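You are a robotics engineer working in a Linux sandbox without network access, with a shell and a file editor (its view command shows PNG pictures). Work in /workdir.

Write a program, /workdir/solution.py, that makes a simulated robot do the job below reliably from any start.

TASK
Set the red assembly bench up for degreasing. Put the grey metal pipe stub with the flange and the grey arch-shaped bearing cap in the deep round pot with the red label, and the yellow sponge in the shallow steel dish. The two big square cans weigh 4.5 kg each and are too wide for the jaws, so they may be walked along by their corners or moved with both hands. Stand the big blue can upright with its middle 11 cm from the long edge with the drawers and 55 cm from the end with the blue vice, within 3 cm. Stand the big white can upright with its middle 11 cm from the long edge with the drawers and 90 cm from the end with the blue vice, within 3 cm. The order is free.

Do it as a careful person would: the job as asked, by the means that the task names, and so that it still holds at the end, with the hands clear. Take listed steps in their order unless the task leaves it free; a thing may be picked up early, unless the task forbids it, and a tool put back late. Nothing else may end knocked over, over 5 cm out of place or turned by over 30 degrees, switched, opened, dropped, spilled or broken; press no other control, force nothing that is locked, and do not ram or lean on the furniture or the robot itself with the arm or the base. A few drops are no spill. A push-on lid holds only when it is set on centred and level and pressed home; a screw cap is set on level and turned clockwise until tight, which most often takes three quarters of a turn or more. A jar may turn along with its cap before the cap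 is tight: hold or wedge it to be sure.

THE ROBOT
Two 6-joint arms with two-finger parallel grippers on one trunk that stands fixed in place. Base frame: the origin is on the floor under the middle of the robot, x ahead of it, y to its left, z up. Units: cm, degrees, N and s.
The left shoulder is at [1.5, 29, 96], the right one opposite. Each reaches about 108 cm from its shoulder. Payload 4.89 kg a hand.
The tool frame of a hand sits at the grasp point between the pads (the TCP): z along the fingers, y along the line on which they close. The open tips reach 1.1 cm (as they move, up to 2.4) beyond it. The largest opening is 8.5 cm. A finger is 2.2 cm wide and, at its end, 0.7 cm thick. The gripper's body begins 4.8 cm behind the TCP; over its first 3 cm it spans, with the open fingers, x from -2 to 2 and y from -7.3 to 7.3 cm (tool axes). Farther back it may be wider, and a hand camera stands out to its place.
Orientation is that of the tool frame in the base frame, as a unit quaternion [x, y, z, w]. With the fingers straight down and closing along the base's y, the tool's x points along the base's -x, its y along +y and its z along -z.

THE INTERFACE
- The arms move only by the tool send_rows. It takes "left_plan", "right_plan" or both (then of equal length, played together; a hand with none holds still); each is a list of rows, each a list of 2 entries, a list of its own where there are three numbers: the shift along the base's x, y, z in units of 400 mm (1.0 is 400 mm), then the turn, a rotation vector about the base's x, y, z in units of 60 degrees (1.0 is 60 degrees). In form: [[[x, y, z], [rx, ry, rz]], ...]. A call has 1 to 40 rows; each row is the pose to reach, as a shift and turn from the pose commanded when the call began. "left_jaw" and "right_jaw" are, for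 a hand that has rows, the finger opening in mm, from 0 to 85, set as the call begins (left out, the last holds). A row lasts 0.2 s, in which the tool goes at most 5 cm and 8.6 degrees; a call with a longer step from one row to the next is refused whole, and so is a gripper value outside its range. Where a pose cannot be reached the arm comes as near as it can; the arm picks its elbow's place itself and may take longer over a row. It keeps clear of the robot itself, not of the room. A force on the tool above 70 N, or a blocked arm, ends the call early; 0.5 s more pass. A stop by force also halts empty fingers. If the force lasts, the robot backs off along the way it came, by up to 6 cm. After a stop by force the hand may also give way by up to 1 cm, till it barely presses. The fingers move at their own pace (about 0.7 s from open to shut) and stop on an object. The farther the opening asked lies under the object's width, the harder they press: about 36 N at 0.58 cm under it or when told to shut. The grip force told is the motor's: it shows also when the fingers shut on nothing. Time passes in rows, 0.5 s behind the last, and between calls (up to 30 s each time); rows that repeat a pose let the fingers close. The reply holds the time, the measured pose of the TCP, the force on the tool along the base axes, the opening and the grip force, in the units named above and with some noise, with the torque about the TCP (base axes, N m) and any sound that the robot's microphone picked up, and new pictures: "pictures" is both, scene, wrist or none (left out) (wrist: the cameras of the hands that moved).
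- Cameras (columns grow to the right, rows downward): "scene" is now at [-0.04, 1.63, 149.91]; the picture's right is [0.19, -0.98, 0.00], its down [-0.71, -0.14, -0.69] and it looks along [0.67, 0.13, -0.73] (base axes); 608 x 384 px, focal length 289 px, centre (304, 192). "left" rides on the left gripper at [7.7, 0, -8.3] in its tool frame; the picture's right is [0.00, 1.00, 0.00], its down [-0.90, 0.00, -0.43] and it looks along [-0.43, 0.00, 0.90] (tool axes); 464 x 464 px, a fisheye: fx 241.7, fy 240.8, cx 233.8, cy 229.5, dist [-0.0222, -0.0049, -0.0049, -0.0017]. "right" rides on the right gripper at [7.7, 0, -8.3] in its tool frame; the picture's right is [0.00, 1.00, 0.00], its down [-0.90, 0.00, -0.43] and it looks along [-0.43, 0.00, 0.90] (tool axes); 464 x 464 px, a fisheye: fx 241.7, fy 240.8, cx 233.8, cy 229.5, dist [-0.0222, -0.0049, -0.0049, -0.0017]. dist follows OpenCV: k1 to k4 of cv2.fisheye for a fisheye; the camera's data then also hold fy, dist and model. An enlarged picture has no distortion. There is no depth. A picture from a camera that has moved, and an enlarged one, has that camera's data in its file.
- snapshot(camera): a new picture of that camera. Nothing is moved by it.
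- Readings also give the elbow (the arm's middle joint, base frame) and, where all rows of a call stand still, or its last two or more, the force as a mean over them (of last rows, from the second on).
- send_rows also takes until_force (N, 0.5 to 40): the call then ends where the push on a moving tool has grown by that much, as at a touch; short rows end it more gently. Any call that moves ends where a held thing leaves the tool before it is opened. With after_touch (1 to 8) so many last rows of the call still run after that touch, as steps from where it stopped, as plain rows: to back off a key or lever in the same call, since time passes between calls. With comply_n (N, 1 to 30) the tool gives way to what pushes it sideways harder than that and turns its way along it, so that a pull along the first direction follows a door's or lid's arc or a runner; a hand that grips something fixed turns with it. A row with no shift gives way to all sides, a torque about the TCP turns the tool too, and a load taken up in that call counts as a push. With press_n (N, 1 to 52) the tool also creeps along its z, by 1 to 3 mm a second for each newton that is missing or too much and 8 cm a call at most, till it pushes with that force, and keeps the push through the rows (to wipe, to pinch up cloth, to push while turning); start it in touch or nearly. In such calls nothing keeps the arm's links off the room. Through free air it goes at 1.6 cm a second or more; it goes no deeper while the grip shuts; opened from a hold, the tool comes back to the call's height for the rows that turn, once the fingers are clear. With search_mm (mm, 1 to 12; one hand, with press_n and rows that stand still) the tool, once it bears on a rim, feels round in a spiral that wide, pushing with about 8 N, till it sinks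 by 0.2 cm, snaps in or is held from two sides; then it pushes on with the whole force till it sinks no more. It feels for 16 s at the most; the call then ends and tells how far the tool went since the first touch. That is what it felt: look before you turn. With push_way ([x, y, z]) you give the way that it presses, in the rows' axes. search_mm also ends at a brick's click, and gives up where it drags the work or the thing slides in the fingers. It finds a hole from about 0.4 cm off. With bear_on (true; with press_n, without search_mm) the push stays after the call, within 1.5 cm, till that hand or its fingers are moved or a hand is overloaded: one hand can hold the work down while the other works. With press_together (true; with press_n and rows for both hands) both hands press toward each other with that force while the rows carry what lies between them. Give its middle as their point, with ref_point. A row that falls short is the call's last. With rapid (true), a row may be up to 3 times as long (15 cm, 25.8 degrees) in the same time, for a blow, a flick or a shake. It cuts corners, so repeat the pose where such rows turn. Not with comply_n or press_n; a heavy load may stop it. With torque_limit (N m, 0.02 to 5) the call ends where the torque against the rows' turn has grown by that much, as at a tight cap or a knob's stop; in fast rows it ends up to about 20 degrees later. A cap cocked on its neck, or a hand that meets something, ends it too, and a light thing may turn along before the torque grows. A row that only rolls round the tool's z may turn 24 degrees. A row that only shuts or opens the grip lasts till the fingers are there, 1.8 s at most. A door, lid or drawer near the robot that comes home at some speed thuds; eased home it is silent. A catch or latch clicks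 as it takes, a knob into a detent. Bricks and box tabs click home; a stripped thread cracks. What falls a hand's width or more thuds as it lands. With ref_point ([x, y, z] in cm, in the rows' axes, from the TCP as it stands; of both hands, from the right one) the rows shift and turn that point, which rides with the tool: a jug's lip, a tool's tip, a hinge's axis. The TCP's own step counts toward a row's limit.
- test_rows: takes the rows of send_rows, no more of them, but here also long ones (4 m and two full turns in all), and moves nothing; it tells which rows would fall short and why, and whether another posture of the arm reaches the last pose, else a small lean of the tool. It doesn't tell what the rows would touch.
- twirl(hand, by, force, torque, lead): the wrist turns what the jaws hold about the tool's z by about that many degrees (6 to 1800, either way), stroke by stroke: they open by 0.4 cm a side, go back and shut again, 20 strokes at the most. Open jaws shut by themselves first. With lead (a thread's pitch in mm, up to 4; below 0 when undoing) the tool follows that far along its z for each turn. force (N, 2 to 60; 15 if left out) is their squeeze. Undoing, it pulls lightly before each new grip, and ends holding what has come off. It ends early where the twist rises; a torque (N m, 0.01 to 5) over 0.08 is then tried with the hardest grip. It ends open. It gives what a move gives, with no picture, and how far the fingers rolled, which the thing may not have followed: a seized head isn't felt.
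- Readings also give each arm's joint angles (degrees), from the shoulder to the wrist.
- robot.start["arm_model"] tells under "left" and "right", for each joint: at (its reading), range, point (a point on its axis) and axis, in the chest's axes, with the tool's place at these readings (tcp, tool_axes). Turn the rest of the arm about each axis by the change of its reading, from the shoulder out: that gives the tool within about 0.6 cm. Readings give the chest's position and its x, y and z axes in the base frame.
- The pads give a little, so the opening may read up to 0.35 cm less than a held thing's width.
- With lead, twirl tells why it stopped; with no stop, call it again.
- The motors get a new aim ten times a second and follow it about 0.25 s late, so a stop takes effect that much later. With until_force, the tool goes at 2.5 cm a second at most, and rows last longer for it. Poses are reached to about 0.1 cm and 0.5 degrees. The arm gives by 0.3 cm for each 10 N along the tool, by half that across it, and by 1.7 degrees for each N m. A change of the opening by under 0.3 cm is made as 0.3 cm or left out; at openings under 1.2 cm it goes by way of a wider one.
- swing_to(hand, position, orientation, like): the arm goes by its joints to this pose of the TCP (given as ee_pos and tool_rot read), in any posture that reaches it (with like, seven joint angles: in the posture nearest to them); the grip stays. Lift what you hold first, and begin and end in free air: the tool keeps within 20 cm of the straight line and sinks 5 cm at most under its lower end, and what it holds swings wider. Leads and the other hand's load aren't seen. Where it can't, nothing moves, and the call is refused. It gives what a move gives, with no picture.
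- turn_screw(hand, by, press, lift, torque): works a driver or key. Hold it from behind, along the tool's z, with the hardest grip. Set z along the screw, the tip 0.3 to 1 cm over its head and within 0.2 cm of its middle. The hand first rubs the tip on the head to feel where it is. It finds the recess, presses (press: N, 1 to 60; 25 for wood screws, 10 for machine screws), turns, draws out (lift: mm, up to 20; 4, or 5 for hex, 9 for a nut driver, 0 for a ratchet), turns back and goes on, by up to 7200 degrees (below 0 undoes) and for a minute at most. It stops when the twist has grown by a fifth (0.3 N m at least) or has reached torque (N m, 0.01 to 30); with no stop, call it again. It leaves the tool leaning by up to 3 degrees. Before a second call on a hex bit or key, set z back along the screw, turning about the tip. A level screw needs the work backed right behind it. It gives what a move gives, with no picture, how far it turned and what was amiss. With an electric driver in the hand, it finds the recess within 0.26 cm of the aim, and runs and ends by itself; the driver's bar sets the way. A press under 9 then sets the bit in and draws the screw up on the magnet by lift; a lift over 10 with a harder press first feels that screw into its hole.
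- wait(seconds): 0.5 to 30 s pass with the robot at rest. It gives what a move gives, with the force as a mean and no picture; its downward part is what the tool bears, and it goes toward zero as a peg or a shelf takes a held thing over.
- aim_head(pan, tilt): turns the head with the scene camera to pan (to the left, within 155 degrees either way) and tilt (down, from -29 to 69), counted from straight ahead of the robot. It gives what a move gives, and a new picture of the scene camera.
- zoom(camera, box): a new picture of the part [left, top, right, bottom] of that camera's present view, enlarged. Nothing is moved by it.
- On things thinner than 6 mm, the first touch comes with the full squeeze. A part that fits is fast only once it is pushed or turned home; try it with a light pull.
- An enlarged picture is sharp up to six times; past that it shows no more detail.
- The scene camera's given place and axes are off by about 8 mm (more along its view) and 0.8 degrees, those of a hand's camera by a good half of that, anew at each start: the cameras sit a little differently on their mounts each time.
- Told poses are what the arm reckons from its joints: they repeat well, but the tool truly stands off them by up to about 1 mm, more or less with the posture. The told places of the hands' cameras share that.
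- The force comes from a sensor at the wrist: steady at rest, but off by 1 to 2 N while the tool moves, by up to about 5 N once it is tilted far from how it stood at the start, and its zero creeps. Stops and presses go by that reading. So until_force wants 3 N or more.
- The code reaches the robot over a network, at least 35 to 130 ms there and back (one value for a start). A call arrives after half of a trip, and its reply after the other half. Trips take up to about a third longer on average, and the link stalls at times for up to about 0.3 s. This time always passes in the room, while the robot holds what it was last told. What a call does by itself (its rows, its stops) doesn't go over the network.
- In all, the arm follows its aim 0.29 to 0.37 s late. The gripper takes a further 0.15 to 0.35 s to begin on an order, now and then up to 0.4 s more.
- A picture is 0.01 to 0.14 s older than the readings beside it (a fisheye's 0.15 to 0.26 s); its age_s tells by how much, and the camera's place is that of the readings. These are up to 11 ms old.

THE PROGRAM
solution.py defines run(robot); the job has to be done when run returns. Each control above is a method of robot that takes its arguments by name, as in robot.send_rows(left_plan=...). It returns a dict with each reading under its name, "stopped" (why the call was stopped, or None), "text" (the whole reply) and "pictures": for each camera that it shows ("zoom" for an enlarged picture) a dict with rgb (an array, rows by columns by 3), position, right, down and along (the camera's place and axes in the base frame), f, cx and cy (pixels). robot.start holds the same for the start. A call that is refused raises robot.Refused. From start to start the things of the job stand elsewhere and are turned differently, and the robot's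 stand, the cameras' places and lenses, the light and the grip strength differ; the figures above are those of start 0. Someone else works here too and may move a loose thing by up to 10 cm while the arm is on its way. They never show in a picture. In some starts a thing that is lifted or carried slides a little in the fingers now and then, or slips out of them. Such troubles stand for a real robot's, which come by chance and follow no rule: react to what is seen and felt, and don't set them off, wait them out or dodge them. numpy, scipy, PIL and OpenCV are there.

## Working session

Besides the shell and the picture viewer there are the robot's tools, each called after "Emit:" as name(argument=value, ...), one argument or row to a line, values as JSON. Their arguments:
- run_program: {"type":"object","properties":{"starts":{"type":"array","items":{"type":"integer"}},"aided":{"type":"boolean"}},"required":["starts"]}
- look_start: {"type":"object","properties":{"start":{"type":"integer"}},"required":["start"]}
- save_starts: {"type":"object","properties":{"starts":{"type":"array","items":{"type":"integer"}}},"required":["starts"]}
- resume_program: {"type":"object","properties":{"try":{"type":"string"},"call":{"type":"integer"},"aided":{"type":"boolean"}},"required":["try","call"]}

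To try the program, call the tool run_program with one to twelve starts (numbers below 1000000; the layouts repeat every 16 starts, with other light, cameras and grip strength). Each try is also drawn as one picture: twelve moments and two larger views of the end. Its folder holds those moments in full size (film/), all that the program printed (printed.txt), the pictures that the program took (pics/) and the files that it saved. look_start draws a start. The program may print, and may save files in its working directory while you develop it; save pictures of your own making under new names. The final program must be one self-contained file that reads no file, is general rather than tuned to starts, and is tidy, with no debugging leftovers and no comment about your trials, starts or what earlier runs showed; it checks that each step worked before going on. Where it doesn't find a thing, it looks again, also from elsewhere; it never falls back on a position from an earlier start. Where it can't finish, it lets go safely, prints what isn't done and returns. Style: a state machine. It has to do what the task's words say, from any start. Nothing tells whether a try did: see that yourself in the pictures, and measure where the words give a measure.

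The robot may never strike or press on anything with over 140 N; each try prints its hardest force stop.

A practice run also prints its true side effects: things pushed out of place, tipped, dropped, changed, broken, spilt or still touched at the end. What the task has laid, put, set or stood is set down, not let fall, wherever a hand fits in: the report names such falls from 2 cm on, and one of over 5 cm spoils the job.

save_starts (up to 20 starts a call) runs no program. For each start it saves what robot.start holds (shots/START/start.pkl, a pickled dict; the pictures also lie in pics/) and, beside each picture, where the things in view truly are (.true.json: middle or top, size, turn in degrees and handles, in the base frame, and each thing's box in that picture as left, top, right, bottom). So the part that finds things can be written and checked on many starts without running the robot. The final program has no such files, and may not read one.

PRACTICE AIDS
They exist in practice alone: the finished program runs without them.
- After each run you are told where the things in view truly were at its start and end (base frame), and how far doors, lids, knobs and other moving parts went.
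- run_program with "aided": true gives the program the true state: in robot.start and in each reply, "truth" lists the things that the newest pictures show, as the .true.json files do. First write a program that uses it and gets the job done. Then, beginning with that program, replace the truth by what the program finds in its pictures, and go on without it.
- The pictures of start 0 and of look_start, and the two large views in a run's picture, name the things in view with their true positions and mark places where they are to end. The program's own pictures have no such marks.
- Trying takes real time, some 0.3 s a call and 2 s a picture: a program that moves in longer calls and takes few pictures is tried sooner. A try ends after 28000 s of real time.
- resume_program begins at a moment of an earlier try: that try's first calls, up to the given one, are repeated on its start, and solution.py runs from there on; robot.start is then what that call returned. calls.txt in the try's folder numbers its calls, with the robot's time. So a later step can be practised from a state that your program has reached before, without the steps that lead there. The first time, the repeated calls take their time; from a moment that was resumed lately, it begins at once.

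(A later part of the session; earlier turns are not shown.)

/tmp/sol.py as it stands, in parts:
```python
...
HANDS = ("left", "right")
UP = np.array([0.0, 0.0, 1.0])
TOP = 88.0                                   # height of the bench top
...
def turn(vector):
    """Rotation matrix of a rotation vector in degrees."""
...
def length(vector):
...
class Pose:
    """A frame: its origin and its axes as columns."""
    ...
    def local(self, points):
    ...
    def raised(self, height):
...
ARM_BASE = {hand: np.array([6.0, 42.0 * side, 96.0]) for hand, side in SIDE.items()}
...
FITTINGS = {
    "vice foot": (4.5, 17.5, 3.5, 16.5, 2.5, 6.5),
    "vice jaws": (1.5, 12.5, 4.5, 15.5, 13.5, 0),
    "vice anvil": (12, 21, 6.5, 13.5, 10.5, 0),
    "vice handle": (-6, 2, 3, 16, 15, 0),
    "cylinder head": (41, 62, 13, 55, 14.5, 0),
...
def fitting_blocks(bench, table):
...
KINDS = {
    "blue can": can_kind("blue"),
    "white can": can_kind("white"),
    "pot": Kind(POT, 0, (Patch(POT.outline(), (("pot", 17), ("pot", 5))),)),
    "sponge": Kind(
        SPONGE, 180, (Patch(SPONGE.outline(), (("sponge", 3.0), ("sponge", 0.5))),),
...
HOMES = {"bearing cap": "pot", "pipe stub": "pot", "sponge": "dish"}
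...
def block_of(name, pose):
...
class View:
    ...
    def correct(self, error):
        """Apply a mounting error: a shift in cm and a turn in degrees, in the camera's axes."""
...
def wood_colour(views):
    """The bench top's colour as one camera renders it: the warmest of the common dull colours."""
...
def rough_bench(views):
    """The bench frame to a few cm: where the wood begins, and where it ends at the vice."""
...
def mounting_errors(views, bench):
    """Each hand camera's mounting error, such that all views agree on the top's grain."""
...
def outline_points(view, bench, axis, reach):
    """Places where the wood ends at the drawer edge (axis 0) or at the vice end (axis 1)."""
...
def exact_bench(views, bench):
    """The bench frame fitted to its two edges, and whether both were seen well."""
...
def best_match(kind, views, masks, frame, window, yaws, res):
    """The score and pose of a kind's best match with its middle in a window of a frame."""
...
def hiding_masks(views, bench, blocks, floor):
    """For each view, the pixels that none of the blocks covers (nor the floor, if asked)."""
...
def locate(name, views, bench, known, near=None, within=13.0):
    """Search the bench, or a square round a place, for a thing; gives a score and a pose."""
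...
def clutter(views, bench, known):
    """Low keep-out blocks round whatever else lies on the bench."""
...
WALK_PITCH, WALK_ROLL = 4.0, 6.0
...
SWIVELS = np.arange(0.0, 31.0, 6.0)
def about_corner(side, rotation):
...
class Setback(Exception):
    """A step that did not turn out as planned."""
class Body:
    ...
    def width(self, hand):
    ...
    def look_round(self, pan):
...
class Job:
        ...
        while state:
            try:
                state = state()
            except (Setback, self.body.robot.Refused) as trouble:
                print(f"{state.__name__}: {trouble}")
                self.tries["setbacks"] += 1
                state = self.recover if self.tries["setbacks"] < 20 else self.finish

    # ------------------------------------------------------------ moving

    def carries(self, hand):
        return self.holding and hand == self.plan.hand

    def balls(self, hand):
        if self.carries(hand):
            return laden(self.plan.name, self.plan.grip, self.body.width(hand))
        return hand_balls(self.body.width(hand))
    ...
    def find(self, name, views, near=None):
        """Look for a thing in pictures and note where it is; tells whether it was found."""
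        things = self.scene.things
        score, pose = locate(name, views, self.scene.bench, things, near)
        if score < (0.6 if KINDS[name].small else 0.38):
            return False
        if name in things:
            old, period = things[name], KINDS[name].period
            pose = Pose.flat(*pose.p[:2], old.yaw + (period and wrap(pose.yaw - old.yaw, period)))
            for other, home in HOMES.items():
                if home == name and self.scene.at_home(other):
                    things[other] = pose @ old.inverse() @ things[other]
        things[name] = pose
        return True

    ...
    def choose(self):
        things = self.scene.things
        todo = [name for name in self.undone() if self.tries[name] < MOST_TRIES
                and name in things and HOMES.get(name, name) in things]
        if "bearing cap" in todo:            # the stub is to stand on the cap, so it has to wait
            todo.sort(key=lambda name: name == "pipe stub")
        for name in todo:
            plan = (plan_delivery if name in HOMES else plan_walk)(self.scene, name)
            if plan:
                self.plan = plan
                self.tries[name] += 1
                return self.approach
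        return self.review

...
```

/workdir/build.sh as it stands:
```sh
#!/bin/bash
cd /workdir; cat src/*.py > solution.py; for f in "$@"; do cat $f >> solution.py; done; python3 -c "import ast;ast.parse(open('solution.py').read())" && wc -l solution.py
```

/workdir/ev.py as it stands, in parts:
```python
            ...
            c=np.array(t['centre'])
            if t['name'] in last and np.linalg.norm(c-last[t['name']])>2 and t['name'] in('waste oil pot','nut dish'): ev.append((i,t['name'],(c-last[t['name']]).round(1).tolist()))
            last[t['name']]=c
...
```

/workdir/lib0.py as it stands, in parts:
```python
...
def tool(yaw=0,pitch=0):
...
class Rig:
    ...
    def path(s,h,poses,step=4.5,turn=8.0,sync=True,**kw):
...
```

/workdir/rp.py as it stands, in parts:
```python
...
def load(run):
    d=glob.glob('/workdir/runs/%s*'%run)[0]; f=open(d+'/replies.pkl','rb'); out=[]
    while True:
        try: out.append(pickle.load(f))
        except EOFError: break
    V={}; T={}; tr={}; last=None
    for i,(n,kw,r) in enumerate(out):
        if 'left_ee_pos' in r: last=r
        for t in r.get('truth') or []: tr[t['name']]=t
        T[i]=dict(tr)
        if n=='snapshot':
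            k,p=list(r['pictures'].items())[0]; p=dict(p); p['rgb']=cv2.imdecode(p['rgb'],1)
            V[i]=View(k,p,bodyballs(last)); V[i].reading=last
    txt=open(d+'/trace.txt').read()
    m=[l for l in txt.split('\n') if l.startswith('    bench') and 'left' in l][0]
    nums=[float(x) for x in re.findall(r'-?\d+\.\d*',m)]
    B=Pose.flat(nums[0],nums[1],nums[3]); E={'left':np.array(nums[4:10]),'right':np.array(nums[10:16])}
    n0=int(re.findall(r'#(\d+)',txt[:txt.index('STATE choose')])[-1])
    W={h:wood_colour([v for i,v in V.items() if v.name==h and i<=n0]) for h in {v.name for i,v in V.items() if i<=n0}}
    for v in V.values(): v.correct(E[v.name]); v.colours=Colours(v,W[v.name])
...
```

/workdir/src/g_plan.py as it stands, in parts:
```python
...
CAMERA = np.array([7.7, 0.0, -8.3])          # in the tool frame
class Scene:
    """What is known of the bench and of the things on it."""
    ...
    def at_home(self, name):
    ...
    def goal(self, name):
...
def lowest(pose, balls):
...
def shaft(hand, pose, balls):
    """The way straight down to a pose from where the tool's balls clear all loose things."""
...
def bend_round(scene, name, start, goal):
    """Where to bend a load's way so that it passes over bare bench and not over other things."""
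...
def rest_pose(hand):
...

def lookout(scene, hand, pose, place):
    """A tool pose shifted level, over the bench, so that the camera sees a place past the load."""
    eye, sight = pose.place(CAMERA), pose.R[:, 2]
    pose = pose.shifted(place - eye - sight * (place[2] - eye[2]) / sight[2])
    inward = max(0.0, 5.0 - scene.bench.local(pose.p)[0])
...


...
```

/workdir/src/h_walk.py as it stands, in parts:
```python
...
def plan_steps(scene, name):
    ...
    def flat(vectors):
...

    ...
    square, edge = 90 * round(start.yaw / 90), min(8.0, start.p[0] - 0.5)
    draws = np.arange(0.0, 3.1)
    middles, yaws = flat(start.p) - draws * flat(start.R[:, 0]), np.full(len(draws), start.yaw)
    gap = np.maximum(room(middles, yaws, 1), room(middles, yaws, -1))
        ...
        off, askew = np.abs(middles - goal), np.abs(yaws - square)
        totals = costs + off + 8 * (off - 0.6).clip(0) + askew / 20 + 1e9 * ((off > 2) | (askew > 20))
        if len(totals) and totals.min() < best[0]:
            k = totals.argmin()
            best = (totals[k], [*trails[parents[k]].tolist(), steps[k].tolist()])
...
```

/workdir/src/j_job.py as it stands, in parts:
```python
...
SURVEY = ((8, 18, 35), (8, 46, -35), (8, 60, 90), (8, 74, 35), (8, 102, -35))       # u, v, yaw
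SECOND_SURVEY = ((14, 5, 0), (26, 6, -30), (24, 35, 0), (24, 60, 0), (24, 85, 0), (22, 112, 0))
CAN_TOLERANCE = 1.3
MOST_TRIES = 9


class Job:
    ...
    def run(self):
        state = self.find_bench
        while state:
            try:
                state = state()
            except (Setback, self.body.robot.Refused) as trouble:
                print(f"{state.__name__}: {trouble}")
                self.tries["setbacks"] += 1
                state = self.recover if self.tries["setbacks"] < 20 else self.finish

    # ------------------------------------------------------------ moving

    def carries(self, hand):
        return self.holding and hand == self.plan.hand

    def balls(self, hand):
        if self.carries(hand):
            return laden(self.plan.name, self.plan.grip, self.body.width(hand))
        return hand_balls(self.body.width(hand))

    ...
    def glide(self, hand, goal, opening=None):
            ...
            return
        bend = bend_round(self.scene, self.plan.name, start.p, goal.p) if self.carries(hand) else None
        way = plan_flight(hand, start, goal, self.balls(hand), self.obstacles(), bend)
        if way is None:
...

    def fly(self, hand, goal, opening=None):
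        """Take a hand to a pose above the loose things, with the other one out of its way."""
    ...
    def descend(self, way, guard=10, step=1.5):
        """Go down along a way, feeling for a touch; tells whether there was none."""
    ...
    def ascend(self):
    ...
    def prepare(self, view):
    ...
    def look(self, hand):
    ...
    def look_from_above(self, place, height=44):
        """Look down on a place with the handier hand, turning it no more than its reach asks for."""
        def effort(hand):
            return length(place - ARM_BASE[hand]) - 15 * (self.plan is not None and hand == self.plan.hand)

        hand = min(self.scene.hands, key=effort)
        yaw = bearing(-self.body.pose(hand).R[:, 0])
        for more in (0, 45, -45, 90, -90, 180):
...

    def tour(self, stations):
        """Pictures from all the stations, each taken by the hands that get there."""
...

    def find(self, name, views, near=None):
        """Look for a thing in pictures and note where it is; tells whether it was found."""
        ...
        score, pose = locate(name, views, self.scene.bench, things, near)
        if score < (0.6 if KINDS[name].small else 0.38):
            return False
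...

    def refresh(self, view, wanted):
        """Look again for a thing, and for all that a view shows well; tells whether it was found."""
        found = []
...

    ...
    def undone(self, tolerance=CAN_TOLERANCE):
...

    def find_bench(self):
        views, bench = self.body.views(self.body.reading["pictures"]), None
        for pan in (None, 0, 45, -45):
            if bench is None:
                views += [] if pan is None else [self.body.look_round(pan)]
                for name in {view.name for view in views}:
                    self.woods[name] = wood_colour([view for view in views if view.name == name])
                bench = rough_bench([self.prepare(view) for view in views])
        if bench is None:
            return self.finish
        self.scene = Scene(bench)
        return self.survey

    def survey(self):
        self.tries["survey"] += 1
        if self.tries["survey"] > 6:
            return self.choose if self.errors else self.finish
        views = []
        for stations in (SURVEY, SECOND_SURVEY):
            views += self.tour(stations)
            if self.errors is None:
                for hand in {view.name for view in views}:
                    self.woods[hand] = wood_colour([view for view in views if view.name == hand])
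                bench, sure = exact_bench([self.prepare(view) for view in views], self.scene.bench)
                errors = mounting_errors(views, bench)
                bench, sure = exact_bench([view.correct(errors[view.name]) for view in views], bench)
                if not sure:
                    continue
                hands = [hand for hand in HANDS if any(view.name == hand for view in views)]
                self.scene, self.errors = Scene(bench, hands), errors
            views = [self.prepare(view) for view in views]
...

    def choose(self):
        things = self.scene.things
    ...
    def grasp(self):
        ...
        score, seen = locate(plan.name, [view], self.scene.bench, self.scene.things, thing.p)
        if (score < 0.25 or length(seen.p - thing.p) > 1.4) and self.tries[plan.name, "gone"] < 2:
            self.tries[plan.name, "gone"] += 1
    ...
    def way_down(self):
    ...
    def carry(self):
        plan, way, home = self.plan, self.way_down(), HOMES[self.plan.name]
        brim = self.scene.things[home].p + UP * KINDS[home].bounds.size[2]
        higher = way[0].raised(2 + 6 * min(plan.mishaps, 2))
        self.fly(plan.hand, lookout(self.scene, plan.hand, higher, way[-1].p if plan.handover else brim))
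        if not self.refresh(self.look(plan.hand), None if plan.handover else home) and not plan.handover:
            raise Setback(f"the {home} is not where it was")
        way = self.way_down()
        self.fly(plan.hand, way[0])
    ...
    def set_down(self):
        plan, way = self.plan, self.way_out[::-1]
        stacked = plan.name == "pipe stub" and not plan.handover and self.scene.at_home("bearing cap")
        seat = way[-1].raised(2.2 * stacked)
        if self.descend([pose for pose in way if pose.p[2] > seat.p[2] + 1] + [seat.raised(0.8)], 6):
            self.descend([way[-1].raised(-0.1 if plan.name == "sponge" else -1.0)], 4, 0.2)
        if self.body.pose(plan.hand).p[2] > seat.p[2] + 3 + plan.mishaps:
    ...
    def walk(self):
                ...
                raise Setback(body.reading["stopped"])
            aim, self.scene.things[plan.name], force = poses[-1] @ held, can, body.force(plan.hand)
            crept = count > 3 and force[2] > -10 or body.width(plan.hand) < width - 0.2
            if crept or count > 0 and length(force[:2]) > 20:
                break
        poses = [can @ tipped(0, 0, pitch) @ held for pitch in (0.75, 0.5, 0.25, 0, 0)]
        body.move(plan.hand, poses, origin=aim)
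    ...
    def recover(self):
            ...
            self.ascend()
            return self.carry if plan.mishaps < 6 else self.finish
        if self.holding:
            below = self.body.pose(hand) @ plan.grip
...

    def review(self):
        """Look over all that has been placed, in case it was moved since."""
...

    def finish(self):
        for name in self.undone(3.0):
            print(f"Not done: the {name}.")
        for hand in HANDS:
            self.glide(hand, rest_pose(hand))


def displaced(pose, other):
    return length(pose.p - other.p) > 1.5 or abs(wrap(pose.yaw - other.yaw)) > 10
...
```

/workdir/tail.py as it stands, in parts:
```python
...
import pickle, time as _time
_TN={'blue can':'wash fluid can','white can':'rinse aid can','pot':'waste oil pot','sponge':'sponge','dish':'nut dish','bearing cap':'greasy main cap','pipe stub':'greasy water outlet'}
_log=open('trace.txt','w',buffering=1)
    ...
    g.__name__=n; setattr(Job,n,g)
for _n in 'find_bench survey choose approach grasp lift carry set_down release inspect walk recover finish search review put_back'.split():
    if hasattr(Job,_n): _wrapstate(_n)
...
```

```bash
cd /workdir; cp -r src /tmp/src_018; python3 - <<'E'
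import re
p='src/j_job.py'; s=open(p).read()
def rep(a,b):
    global s
    assert s.count(a)==1,(s.count(a),a); s=s.replace(a,b)
rep('''CAN_TOLERANCE = 1.3
MOST_TRIES = 9
''','''CAN_TOLERANCE = 1.3
MOST_TRIES, MOST_SETBACKS = 16, 30
''')
rep('''        state = self.find_bench
        while state:
            try:
                state = state()
            except (Setback, self.body.robot.Refused) as trouble:
                print(f"{state.__name__}: {trouble}")
                self.tries["setbacks"] += 1
                state = self.recover if self.tries["setbacks"] < 20 else self.finish
''','''        state = self.find_bench
        while state:
            try:
                state = state()
            except (Setback, self.body.robot.Refused) as trouble:
                print(f"{state.__name__}: {trouble}")
                self.tries["setbacks"] += 1
                state = self.after_setback(state)
        for name in self.undone(3.0):
            print(f"Not done: the {name}.")

    def after_setback(self, state):
        """Recover and go on; when the setbacks are too many, only work through the last states."""
        ending = {self.abandon: self.finish, self.finish: None}
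        if self.tries["setbacks"] < MOST_SETBACKS and state != self.finish:
            return self.recover
        return ending.get(state, self.abandon if self.holding else self.finish)
''')
rep('''        bend = bend_round(self.scene, self.plan.name, start.p, goal.p) if self.carries(hand) else None
''','''        bend = None
        if self.carries(hand):
            bend = bend_round(self.scene, self.plan.name, start.p, goal.p)
''')
rep('''        def effort(hand):
            return length(place - ARM_BASE[hand]) - 15 * (self.plan is not None and hand == self.plan.hand)

        hand = min(self.scene.hands, key=effort)
''','''        busy = self.plan and self.plan.hand
        hand = min(self.scene.hands,
                   key=lambda hand: length(place - ARM_BASE[hand]) - 15 * (hand == busy))
''')
rep('''        """Look down on a place with the handier hand, turning it no more than its reach asks for."""''',
    '''        """Look down on a place with the handier hand, turned no more than its reach asks for."""''')
rep('''        """Look again for a thing, and for all that a view shows well; tells whether it was found."""''',
    '''        """Look again for a thing, and for all else in good view; tells whether it was found."""''')
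rep('''    def find(self, name, views, near=None):''','''    def learn_wood(self, views):
        for name in {view.name for view in views}:
            self.woods[name] = wood_colour([view for view in views if view.name == name])

    def calibrate(self, views):
        """Fix the bench's place and the cameras' errors, if the pictures show enough for that."""
        self.learn_wood(views)
        bench, _ = exact_bench([self.prepare(view) for view in views], self.scene.bench)
        errors = mounting_errors(views, bench)
        bench, sure = exact_bench([view.correct(errors[view.name]) for view in views], bench)
        if sure:
            hands = [hand for hand in HANDS if any(view.name == hand for view in views)]
            self.scene, self.errors = Scene(bench, hands), errors
        return sure

    def find(self, name, views, near=None):''')
a=s.index('    def find_bench(self):'); b=s.index('    def choose(self):')
s=s[:a]+'''    def find_bench(self):
        views = self.body.views(self.body.reading["pictures"])
        for pan in (None, 0, 45, -45):
            if pan is not None:
                views.append(self.body.look_round(pan))
            self.learn_wood(views)
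            bench = rough_bench([self.prepare(view) for view in views])
            if bench is not None:
                self.scene = Scene(bench)
                return self.survey
        return self.finish

    def survey(self):
        self.tries["survey"] += 1
        views = []
        for stations in (SURVEY, SECOND_SURVEY) if self.tries["survey"] <= 6 else ():
            views += self.tour(stations)
            if not views or not (self.errors or self.calibrate(views)):
                continue
            views = [self.prepare(view) for view in views]
            for name in KINDS:
                stowed = name in HOMES and self.scene.at_home(name)
                if not stowed and not self.find(name, views):
                    self.scene.things.pop(name, None)
            self.scene.clutter = clutter(views, self.scene.bench, self.scene.things)
            if len(self.scene.things) == len(KINDS):
                break
        return self.choose if self.errors else self.finish

'''+s[b:]
rep('''        if (score < 0.25 or length(seen.p - thing.p) > 1.4) and self.tries[plan.name, "gone"] < 2:''',
    '''        if (score < 0.25 or length(seen.p - thing.p) > 2) and self.tries[plan.name, "gone"] < 2:''')
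rep('''        plan, way, home = self.plan, self.way_down(), HOMES[self.plan.name]
        brim = self.scene.things[home].p + UP * KINDS[home].bounds.size[2]
        higher = way[0].raised(2 + 6 * min(plan.mishaps, 2))
        self.fly(plan.hand, lookout(self.scene, plan.hand, higher, way[-1].p if plan.handover else brim))
        if not self.refresh(self.look(plan.hand), None if plan.handover else home) and not plan.handover:
            raise Setback(f"the {home} is not where it was")
''','''        plan, way = self.plan, self.way_down()
        home = None if plan.handover else HOMES[plan.name]
        place = self.scene.things[home].p + UP * KINDS[home].bounds.size[2] if home else way[-1].p
        higher = way[0].raised(2 + 6 * min(plan.mishaps, 2))
        self.fly(plan.hand, lookout(self.scene, plan.hand, higher, place, self.balls(plan.hand)))
        if not self.refresh(self.look(plan.hand), home) and home:
            raise Setback(f"the {home} is not where it was")
''')
rep('''        stacked = plan.name == "pipe stub" and not plan.handover and self.scene.at_home("bearing cap")
        seat = way[-1].raised(2.2 * stacked)
        if self.descend([pose for pose in way if pose.p[2] > seat.p[2] + 1] + [seat.raised(0.8)], 6):
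''','''        stacked = plan.name == "pipe stub" and self.scene.at_home("bearing cap")
        seat = way[-1].raised(2.2 if stacked and not plan.handover else 0)
        upper = [pose for pose in way if pose.p[2] > seat.p[2] + 1] + [seat.raised(0.8)]
        if self.descend(upper, 6):
''')
rep('''            aim, self.scene.things[plan.name], force = poses[-1] @ held, can, body.force(plan.hand)
            crept = count > 3 and force[2] > -10 or body.width(plan.hand) < width - 0.2
            if crept or count > 0 and length(force[:2]) > 20:
                break
''','''            aim, self.scene.things[plan.name] = poses[-1] @ held, can
            force, spread = body.force(plan.hand), body.width(plan.hand) - width
            slack = count > 3 and force[2] > -10          # the cap has crept down the pads
            cocked = not -0.2 < spread < 0.065            # it is about to twist out of them
            caught = length(force[:2]) > 20
            if count > 0 and (slack or cocked or caught):
                break
''')
rep('''            return self.carry if plan.mishaps < 6 else self.finish
''','''            return self.carry if plan.mishaps < 6 else self.abandon
''')
rep('''    def review(self):''','''    def abandon(self):
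        """Lower the load straight down until it rests on something, to let it go there."""
        plan, pose, balls = self.plan, self.body.pose(self.plan.hand), self.balls(self.plan.hand)
        way = shaft(plan.hand, pose.raised(TOP - lowest(pose, balls)), balls)
        self.way_out = way[::-1]
        self.descend(way, 5, 1.0)
        below = way[-1] @ plan.grip
        self.scene.things[plan.name] = Pose.flat(*below.p[:2], below.yaw)
        return self.release

    def review(self):''')
a=s.index('    def finish(self):'); b=s.index('def displaced')
s=s[:a]+'''    def finish(self):
        if self.scene:
            self.ascend()
            for hand in HANDS:
                self.glide(hand, rest_pose(hand))


'''+s[b:]
open(p,'w').write(s)

p='src/g_plan.py'; s=open(p).read()
rep('''def lookout(scene, hand, pose, place):
    """A tool pose shifted level, over the bench, so that the camera sees a place past the load."""
    eye, sight = pose.place(CAMERA), pose.R[:, 2]
''','''def lookout(scene, hand, pose, place, balls):
    """A tool pose shifted level, over the bench, so that the camera sees a place past the load."""
    ahead = balls[balls[:, 2] > -4, :3] - CAMERA
    past = max(0.0, np.degrees(np.arctan2(ahead[:, 0], ahead[:, 2]).max()) + 18)
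    eye, sight = pose.place(CAMERA), pose.R @ turn([0, past, 0])[:, 2]
''')
open(p,'w').write(s)
p='src/h_walk.py'; s=open(p).read()
rep('''        totals = costs + off + 8 * (off - 0.6).clip(0) + askew / 20 + 1e9 * ((off > 2) | (askew > 20))
''','''        totals = costs + off + 8 * (off - 0.6).clip(0) + askew / 20
        totals[(off > most_off) | (askew > 20)] = np.inf
''')
rep('''    draws = np.arange(0.0, 3.1)
''','''    most_off, draws = min(2.0, abs(flat(start.p) - goal) - 0.4), np.arange(0.0, 3.1)
''')
open(p,'w').write(s)
E
awk 'length>100{print FILENAME":"FNR": "$0}' src/*.py
```

```text
src/b_kin.py:48:                       (knuckle, wrist + 2.5 * link, 4.4, 4), (wrist - 2.5 * z, wrist + 4 * z, 4.4, 3)]
src/e_view.py:222:         edges = [bench.local(np.vstack([outline_points(view, bench, axis, reach) for view in views]))
src/f_find.py:65:             rim = np.vstack([np.linspace((*a, 0), (*b, 0), 40) for a, b in zip(corners, corners[1:])])
src/f_find.py:100:     blocks = [block_of(name, pose) for name, pose in known.items()] + fitting_blocks(bench, FITTINGS)
src/g_plan.py:58:     """The hand's balls with those of a thing that it holds; grip is the thing's pose in the tool."""
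src/h_walk.py:21:     return about_corner(side, turn([-side * roll * WALK_ROLL, 0, 0]) @ turn([0, pitch * WALK_PITCH, 0]))
src/h_walk.py:56:             i, j = (np.clip((values - low) / res + 0.5, 0, count - 1).astype(int) for values, low, count
src/h_walk.py:79:             parent, k = np.nonzero((gap > least) & (SWIVELS > 0) & (np.abs(new_yaws - square) < 100))
```

```bash
cd /workdir; python3 - <<'E'
p='src/j_job.py'; s=open(p).read()
def rep(a,b):
    global s
    assert s.count(a)==1,(s.count(a),a); s=s.replace(a,b)
a=s.index('    def after_setback'); b=s.index('    # ------------------------------------------------------------ moving')
s=s[:a]+'''    def after_setback(self, state):
        """Recover and go on, or wind up when the setbacks have become too many."""
        if state == self.finish or self.tries["setbacks"] > MOST_SETBACKS + 2:
            return None
        if self.tries["setbacks"] < MOST_SETBACKS:
            return self.recover
        return self.abandon if self.holding else self.finish

'''+s[b:]
rep('''        things = self.scene.things
        todo = [''','''        things, self.plan = self.scene.things, None
        todo = [''')
rep('''            plan = (plan_delivery if name in HOMES else plan_walk)(self.scene, name)
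            if plan:
                self.plan = plan
''','''            self.plan = (plan_delivery if name in HOMES else plan_walk)(self.scene, name)
            if self.plan:
''')
open(p,'w').write(s)
p='src/b_kin.py'; s=open(p).read()
rep('''(knuckle, wrist + 2.5 * link, 4.4, 4), (wrist''','''(knuckle, wrist + 2.5 * link, 4.4, 4),
                      (wrist''')
open(p,'w').write(s)
p='src/e_view.py'; s=open(p).read()
rep('''        edges = [bench.local(np.vstack([outline_points(view, bench, axis, reach) for view in views]))
                 for axis in (0, 1)]
''','''        edges = [[outline_points(view, bench, axis, reach) for view in views] for axis in (0, 1)]
        edges = [bench.local(np.vstack(points)) for points in edges]
''')
open(p,'w').write(s)
p='src/f_find.py'; s=open(p).read()
rep('''            rim = np.vstack([np.linspace((*a, 0), (*b, 0), 40) for a, b in zip(corners, corners[1:])])
''','''            corners = np.pad(corners, ((0, 0), (0, 1)))
            rim = np.vstack([np.linspace(a, b, 40) for a, b in zip(corners, corners[1:])])
''')
rep('''    blocks = [block_of(name, pose) for name, pose in known.items()] + fitting_blocks(bench, FITTINGS)
''','''    blocks = [block_of(name, pose) for name, pose in known.items()]
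    blocks += fitting_blocks(bench, FITTINGS)
''')
open(p,'w').write(s)
p='src/g_plan.py'; s=open(p).read()
rep('''"""The hand's balls with those of a thing that it holds; grip is the thing's pose in the tool."""''','''"""The hand's balls with those of a thing in it; grip is the thing's pose in the tool."""''')
open(p,'w').write(s)
p='src/h_walk.py'; s=open(p).read()
rep('''    return about_corner(side, turn([-side * roll * WALK_ROLL, 0, 0]) @ turn([0, pitch * WALK_PITCH, 0]))
''','''    lean = turn([-side * roll * WALK_ROLL, 0, 0]) @ turn([0, pitch * WALK_PITCH, 0])
    return about_corner(side, lean)
''')
rep('''            i, j = (np.clip((values - low) / res + 0.5, 0, count - 1).astype(int) for values, low, count
                    in zip((points.real, points.imag), corner, field.shape))
''','''            i, j = (np.clip((values - low) / res + 0.5, 0, count - 1).astype(int)
                    for values, low, count in zip((points.real, points.imag), corner, field.shape))
''')
rep('''            parent, k = np.nonzero((gap > least) & (SWIVELS > 0) & (np.abs(new_yaws - square) < 100))
''','''            allowed = (gap > least) & (SWIVELS > 0) & (np.abs(new_yaws - square) < 100)
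            parent, k = np.nonzero(allowed)
''')
open(p,'w').write(s)
E
awk 'length>100{print FILENAME":"FNR": "$0}' src/*.py
cat > /tmp/a.py <<'E'
import sys; sys.path.insert(0,'/workdir')
from rp import *
import sol
TN={'blue can':'wash fluid can','white can':'rinse aid can','pot':'waste oil pot','sponge':'sponge','dish':'nut dish','bearing cap':'greasy main cap','pipe stub':'greasy water outlet'}
for s in (2,3,6,7,8,9,10,11):
    B,V,T,out=load('018_start%d'%s)
    txt=open('/workdir/runs/018_start%d/trace.txt'%s).read()
    n0=int(re.findall(r'#(\d+)',txt[:txt.index('STATE choose')])[-1])
    vs=[v for i,v in V.items() if i<=n0]; known={}; sc={}
    for n in KINDS: sc[n],known[n]=locate(n,vs,B,known)
    res=[]
    for n in ('sponge','dish','bearing cap','pipe stub'):
        k=KINDS[n]; order=list(KINDS)
        blocks=[block_of(o,p) for o,p in known.items() if order.index(o)<=order.index(n)]+fitting_blocks(B,FITTINGS)
        masks=hiding_masks(vs,B,blocks,True)
        _,P=best_match(k,vs,masks,B,np.array([(1.,38),(-128.,-3)]),range(0,k.period,9),.5)
        f,P=best_match(k,vs,masks,P,[(-1.2,1.2)]*2,np.arange(-9,9.1,1.5),.12)
        res.append('%s %.2f/%.2f %s'%(n,sc[n],f,B.local(P.p)[:2].round()))
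    print(s,' | '.join(res))
E
python3 /tmp/a.py
```

```text
2 sponge 0.87/0.47 [ 11. -92.] | dish 0.81/0.53 [  12. -126.] | bearing cap 0.91/0.50 [  32. -116.] | pipe stub 0.83/0.40 [  33. -113.]
3 sponge 0.90/0.47 [  17. -114.] | dish 0.83/0.49 [ 18. -58.] | bearing cap 0.89/0.51 [  31. -116.] | pipe stub 0.79/0.41 [  31. -113.]
6 sponge 0.81/0.42 [ 31. -99.] | dish 0.85/0.60 [  13. -108.] | bearing cap 0.88/0.52 [  32. -116.] | pipe stub 0.80/0.43 [  32. -112.]
7 sponge 0.85/0.58 [  23. -117.] | dish 0.82/0.63 [  11. -107.] | bearing cap 0.91/0.52 [  32. -117.] | pipe stub 0.81/0.41 [  33. -115.]
8 sponge 0.86/0.47 [  20. -114.] | dish 0.81/0.55 [   9. -108.] | bearing cap 0.92/0.40 [  6. -89.] | pipe stub 0.84/0.36 [  33. -120.]
9 sponge 0.92/0.45 [  24. -111.] | dish 0.88/0.53 [ 18. -96.] | bearing cap 0.91/0.49 [  31. -123.] | pipe stub 0.82/0.37 [  33. -119.]
10 sponge 0.74/0.45 [  32. -104.] | dish 0.81/0.49 [  20. -111.] | bearing cap 0.85/0.50 [  31. -116.] | pipe stub 0.83/0.40 [  33. -113.]
11 sponge 0.87/0.51 [  23. -117.] | dish 0.87/0.43 [  26. -119.] | bearing cap 0.87/0.37 [  9. -82.] | pipe stub 0.83/0.35 [  32. -123.]
```

```bash
cd /workdir; sed -i 's/if score < (0.6 if KINDS\[name\].small else 0.38):/if score < (0.65 if KINDS[name].small else 0.38):/' src/j_job.py; sed -i "s/search review put_back/review abandon/" tail.py; ./build.sh tail.py
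```

```text
1584 solution.py
```

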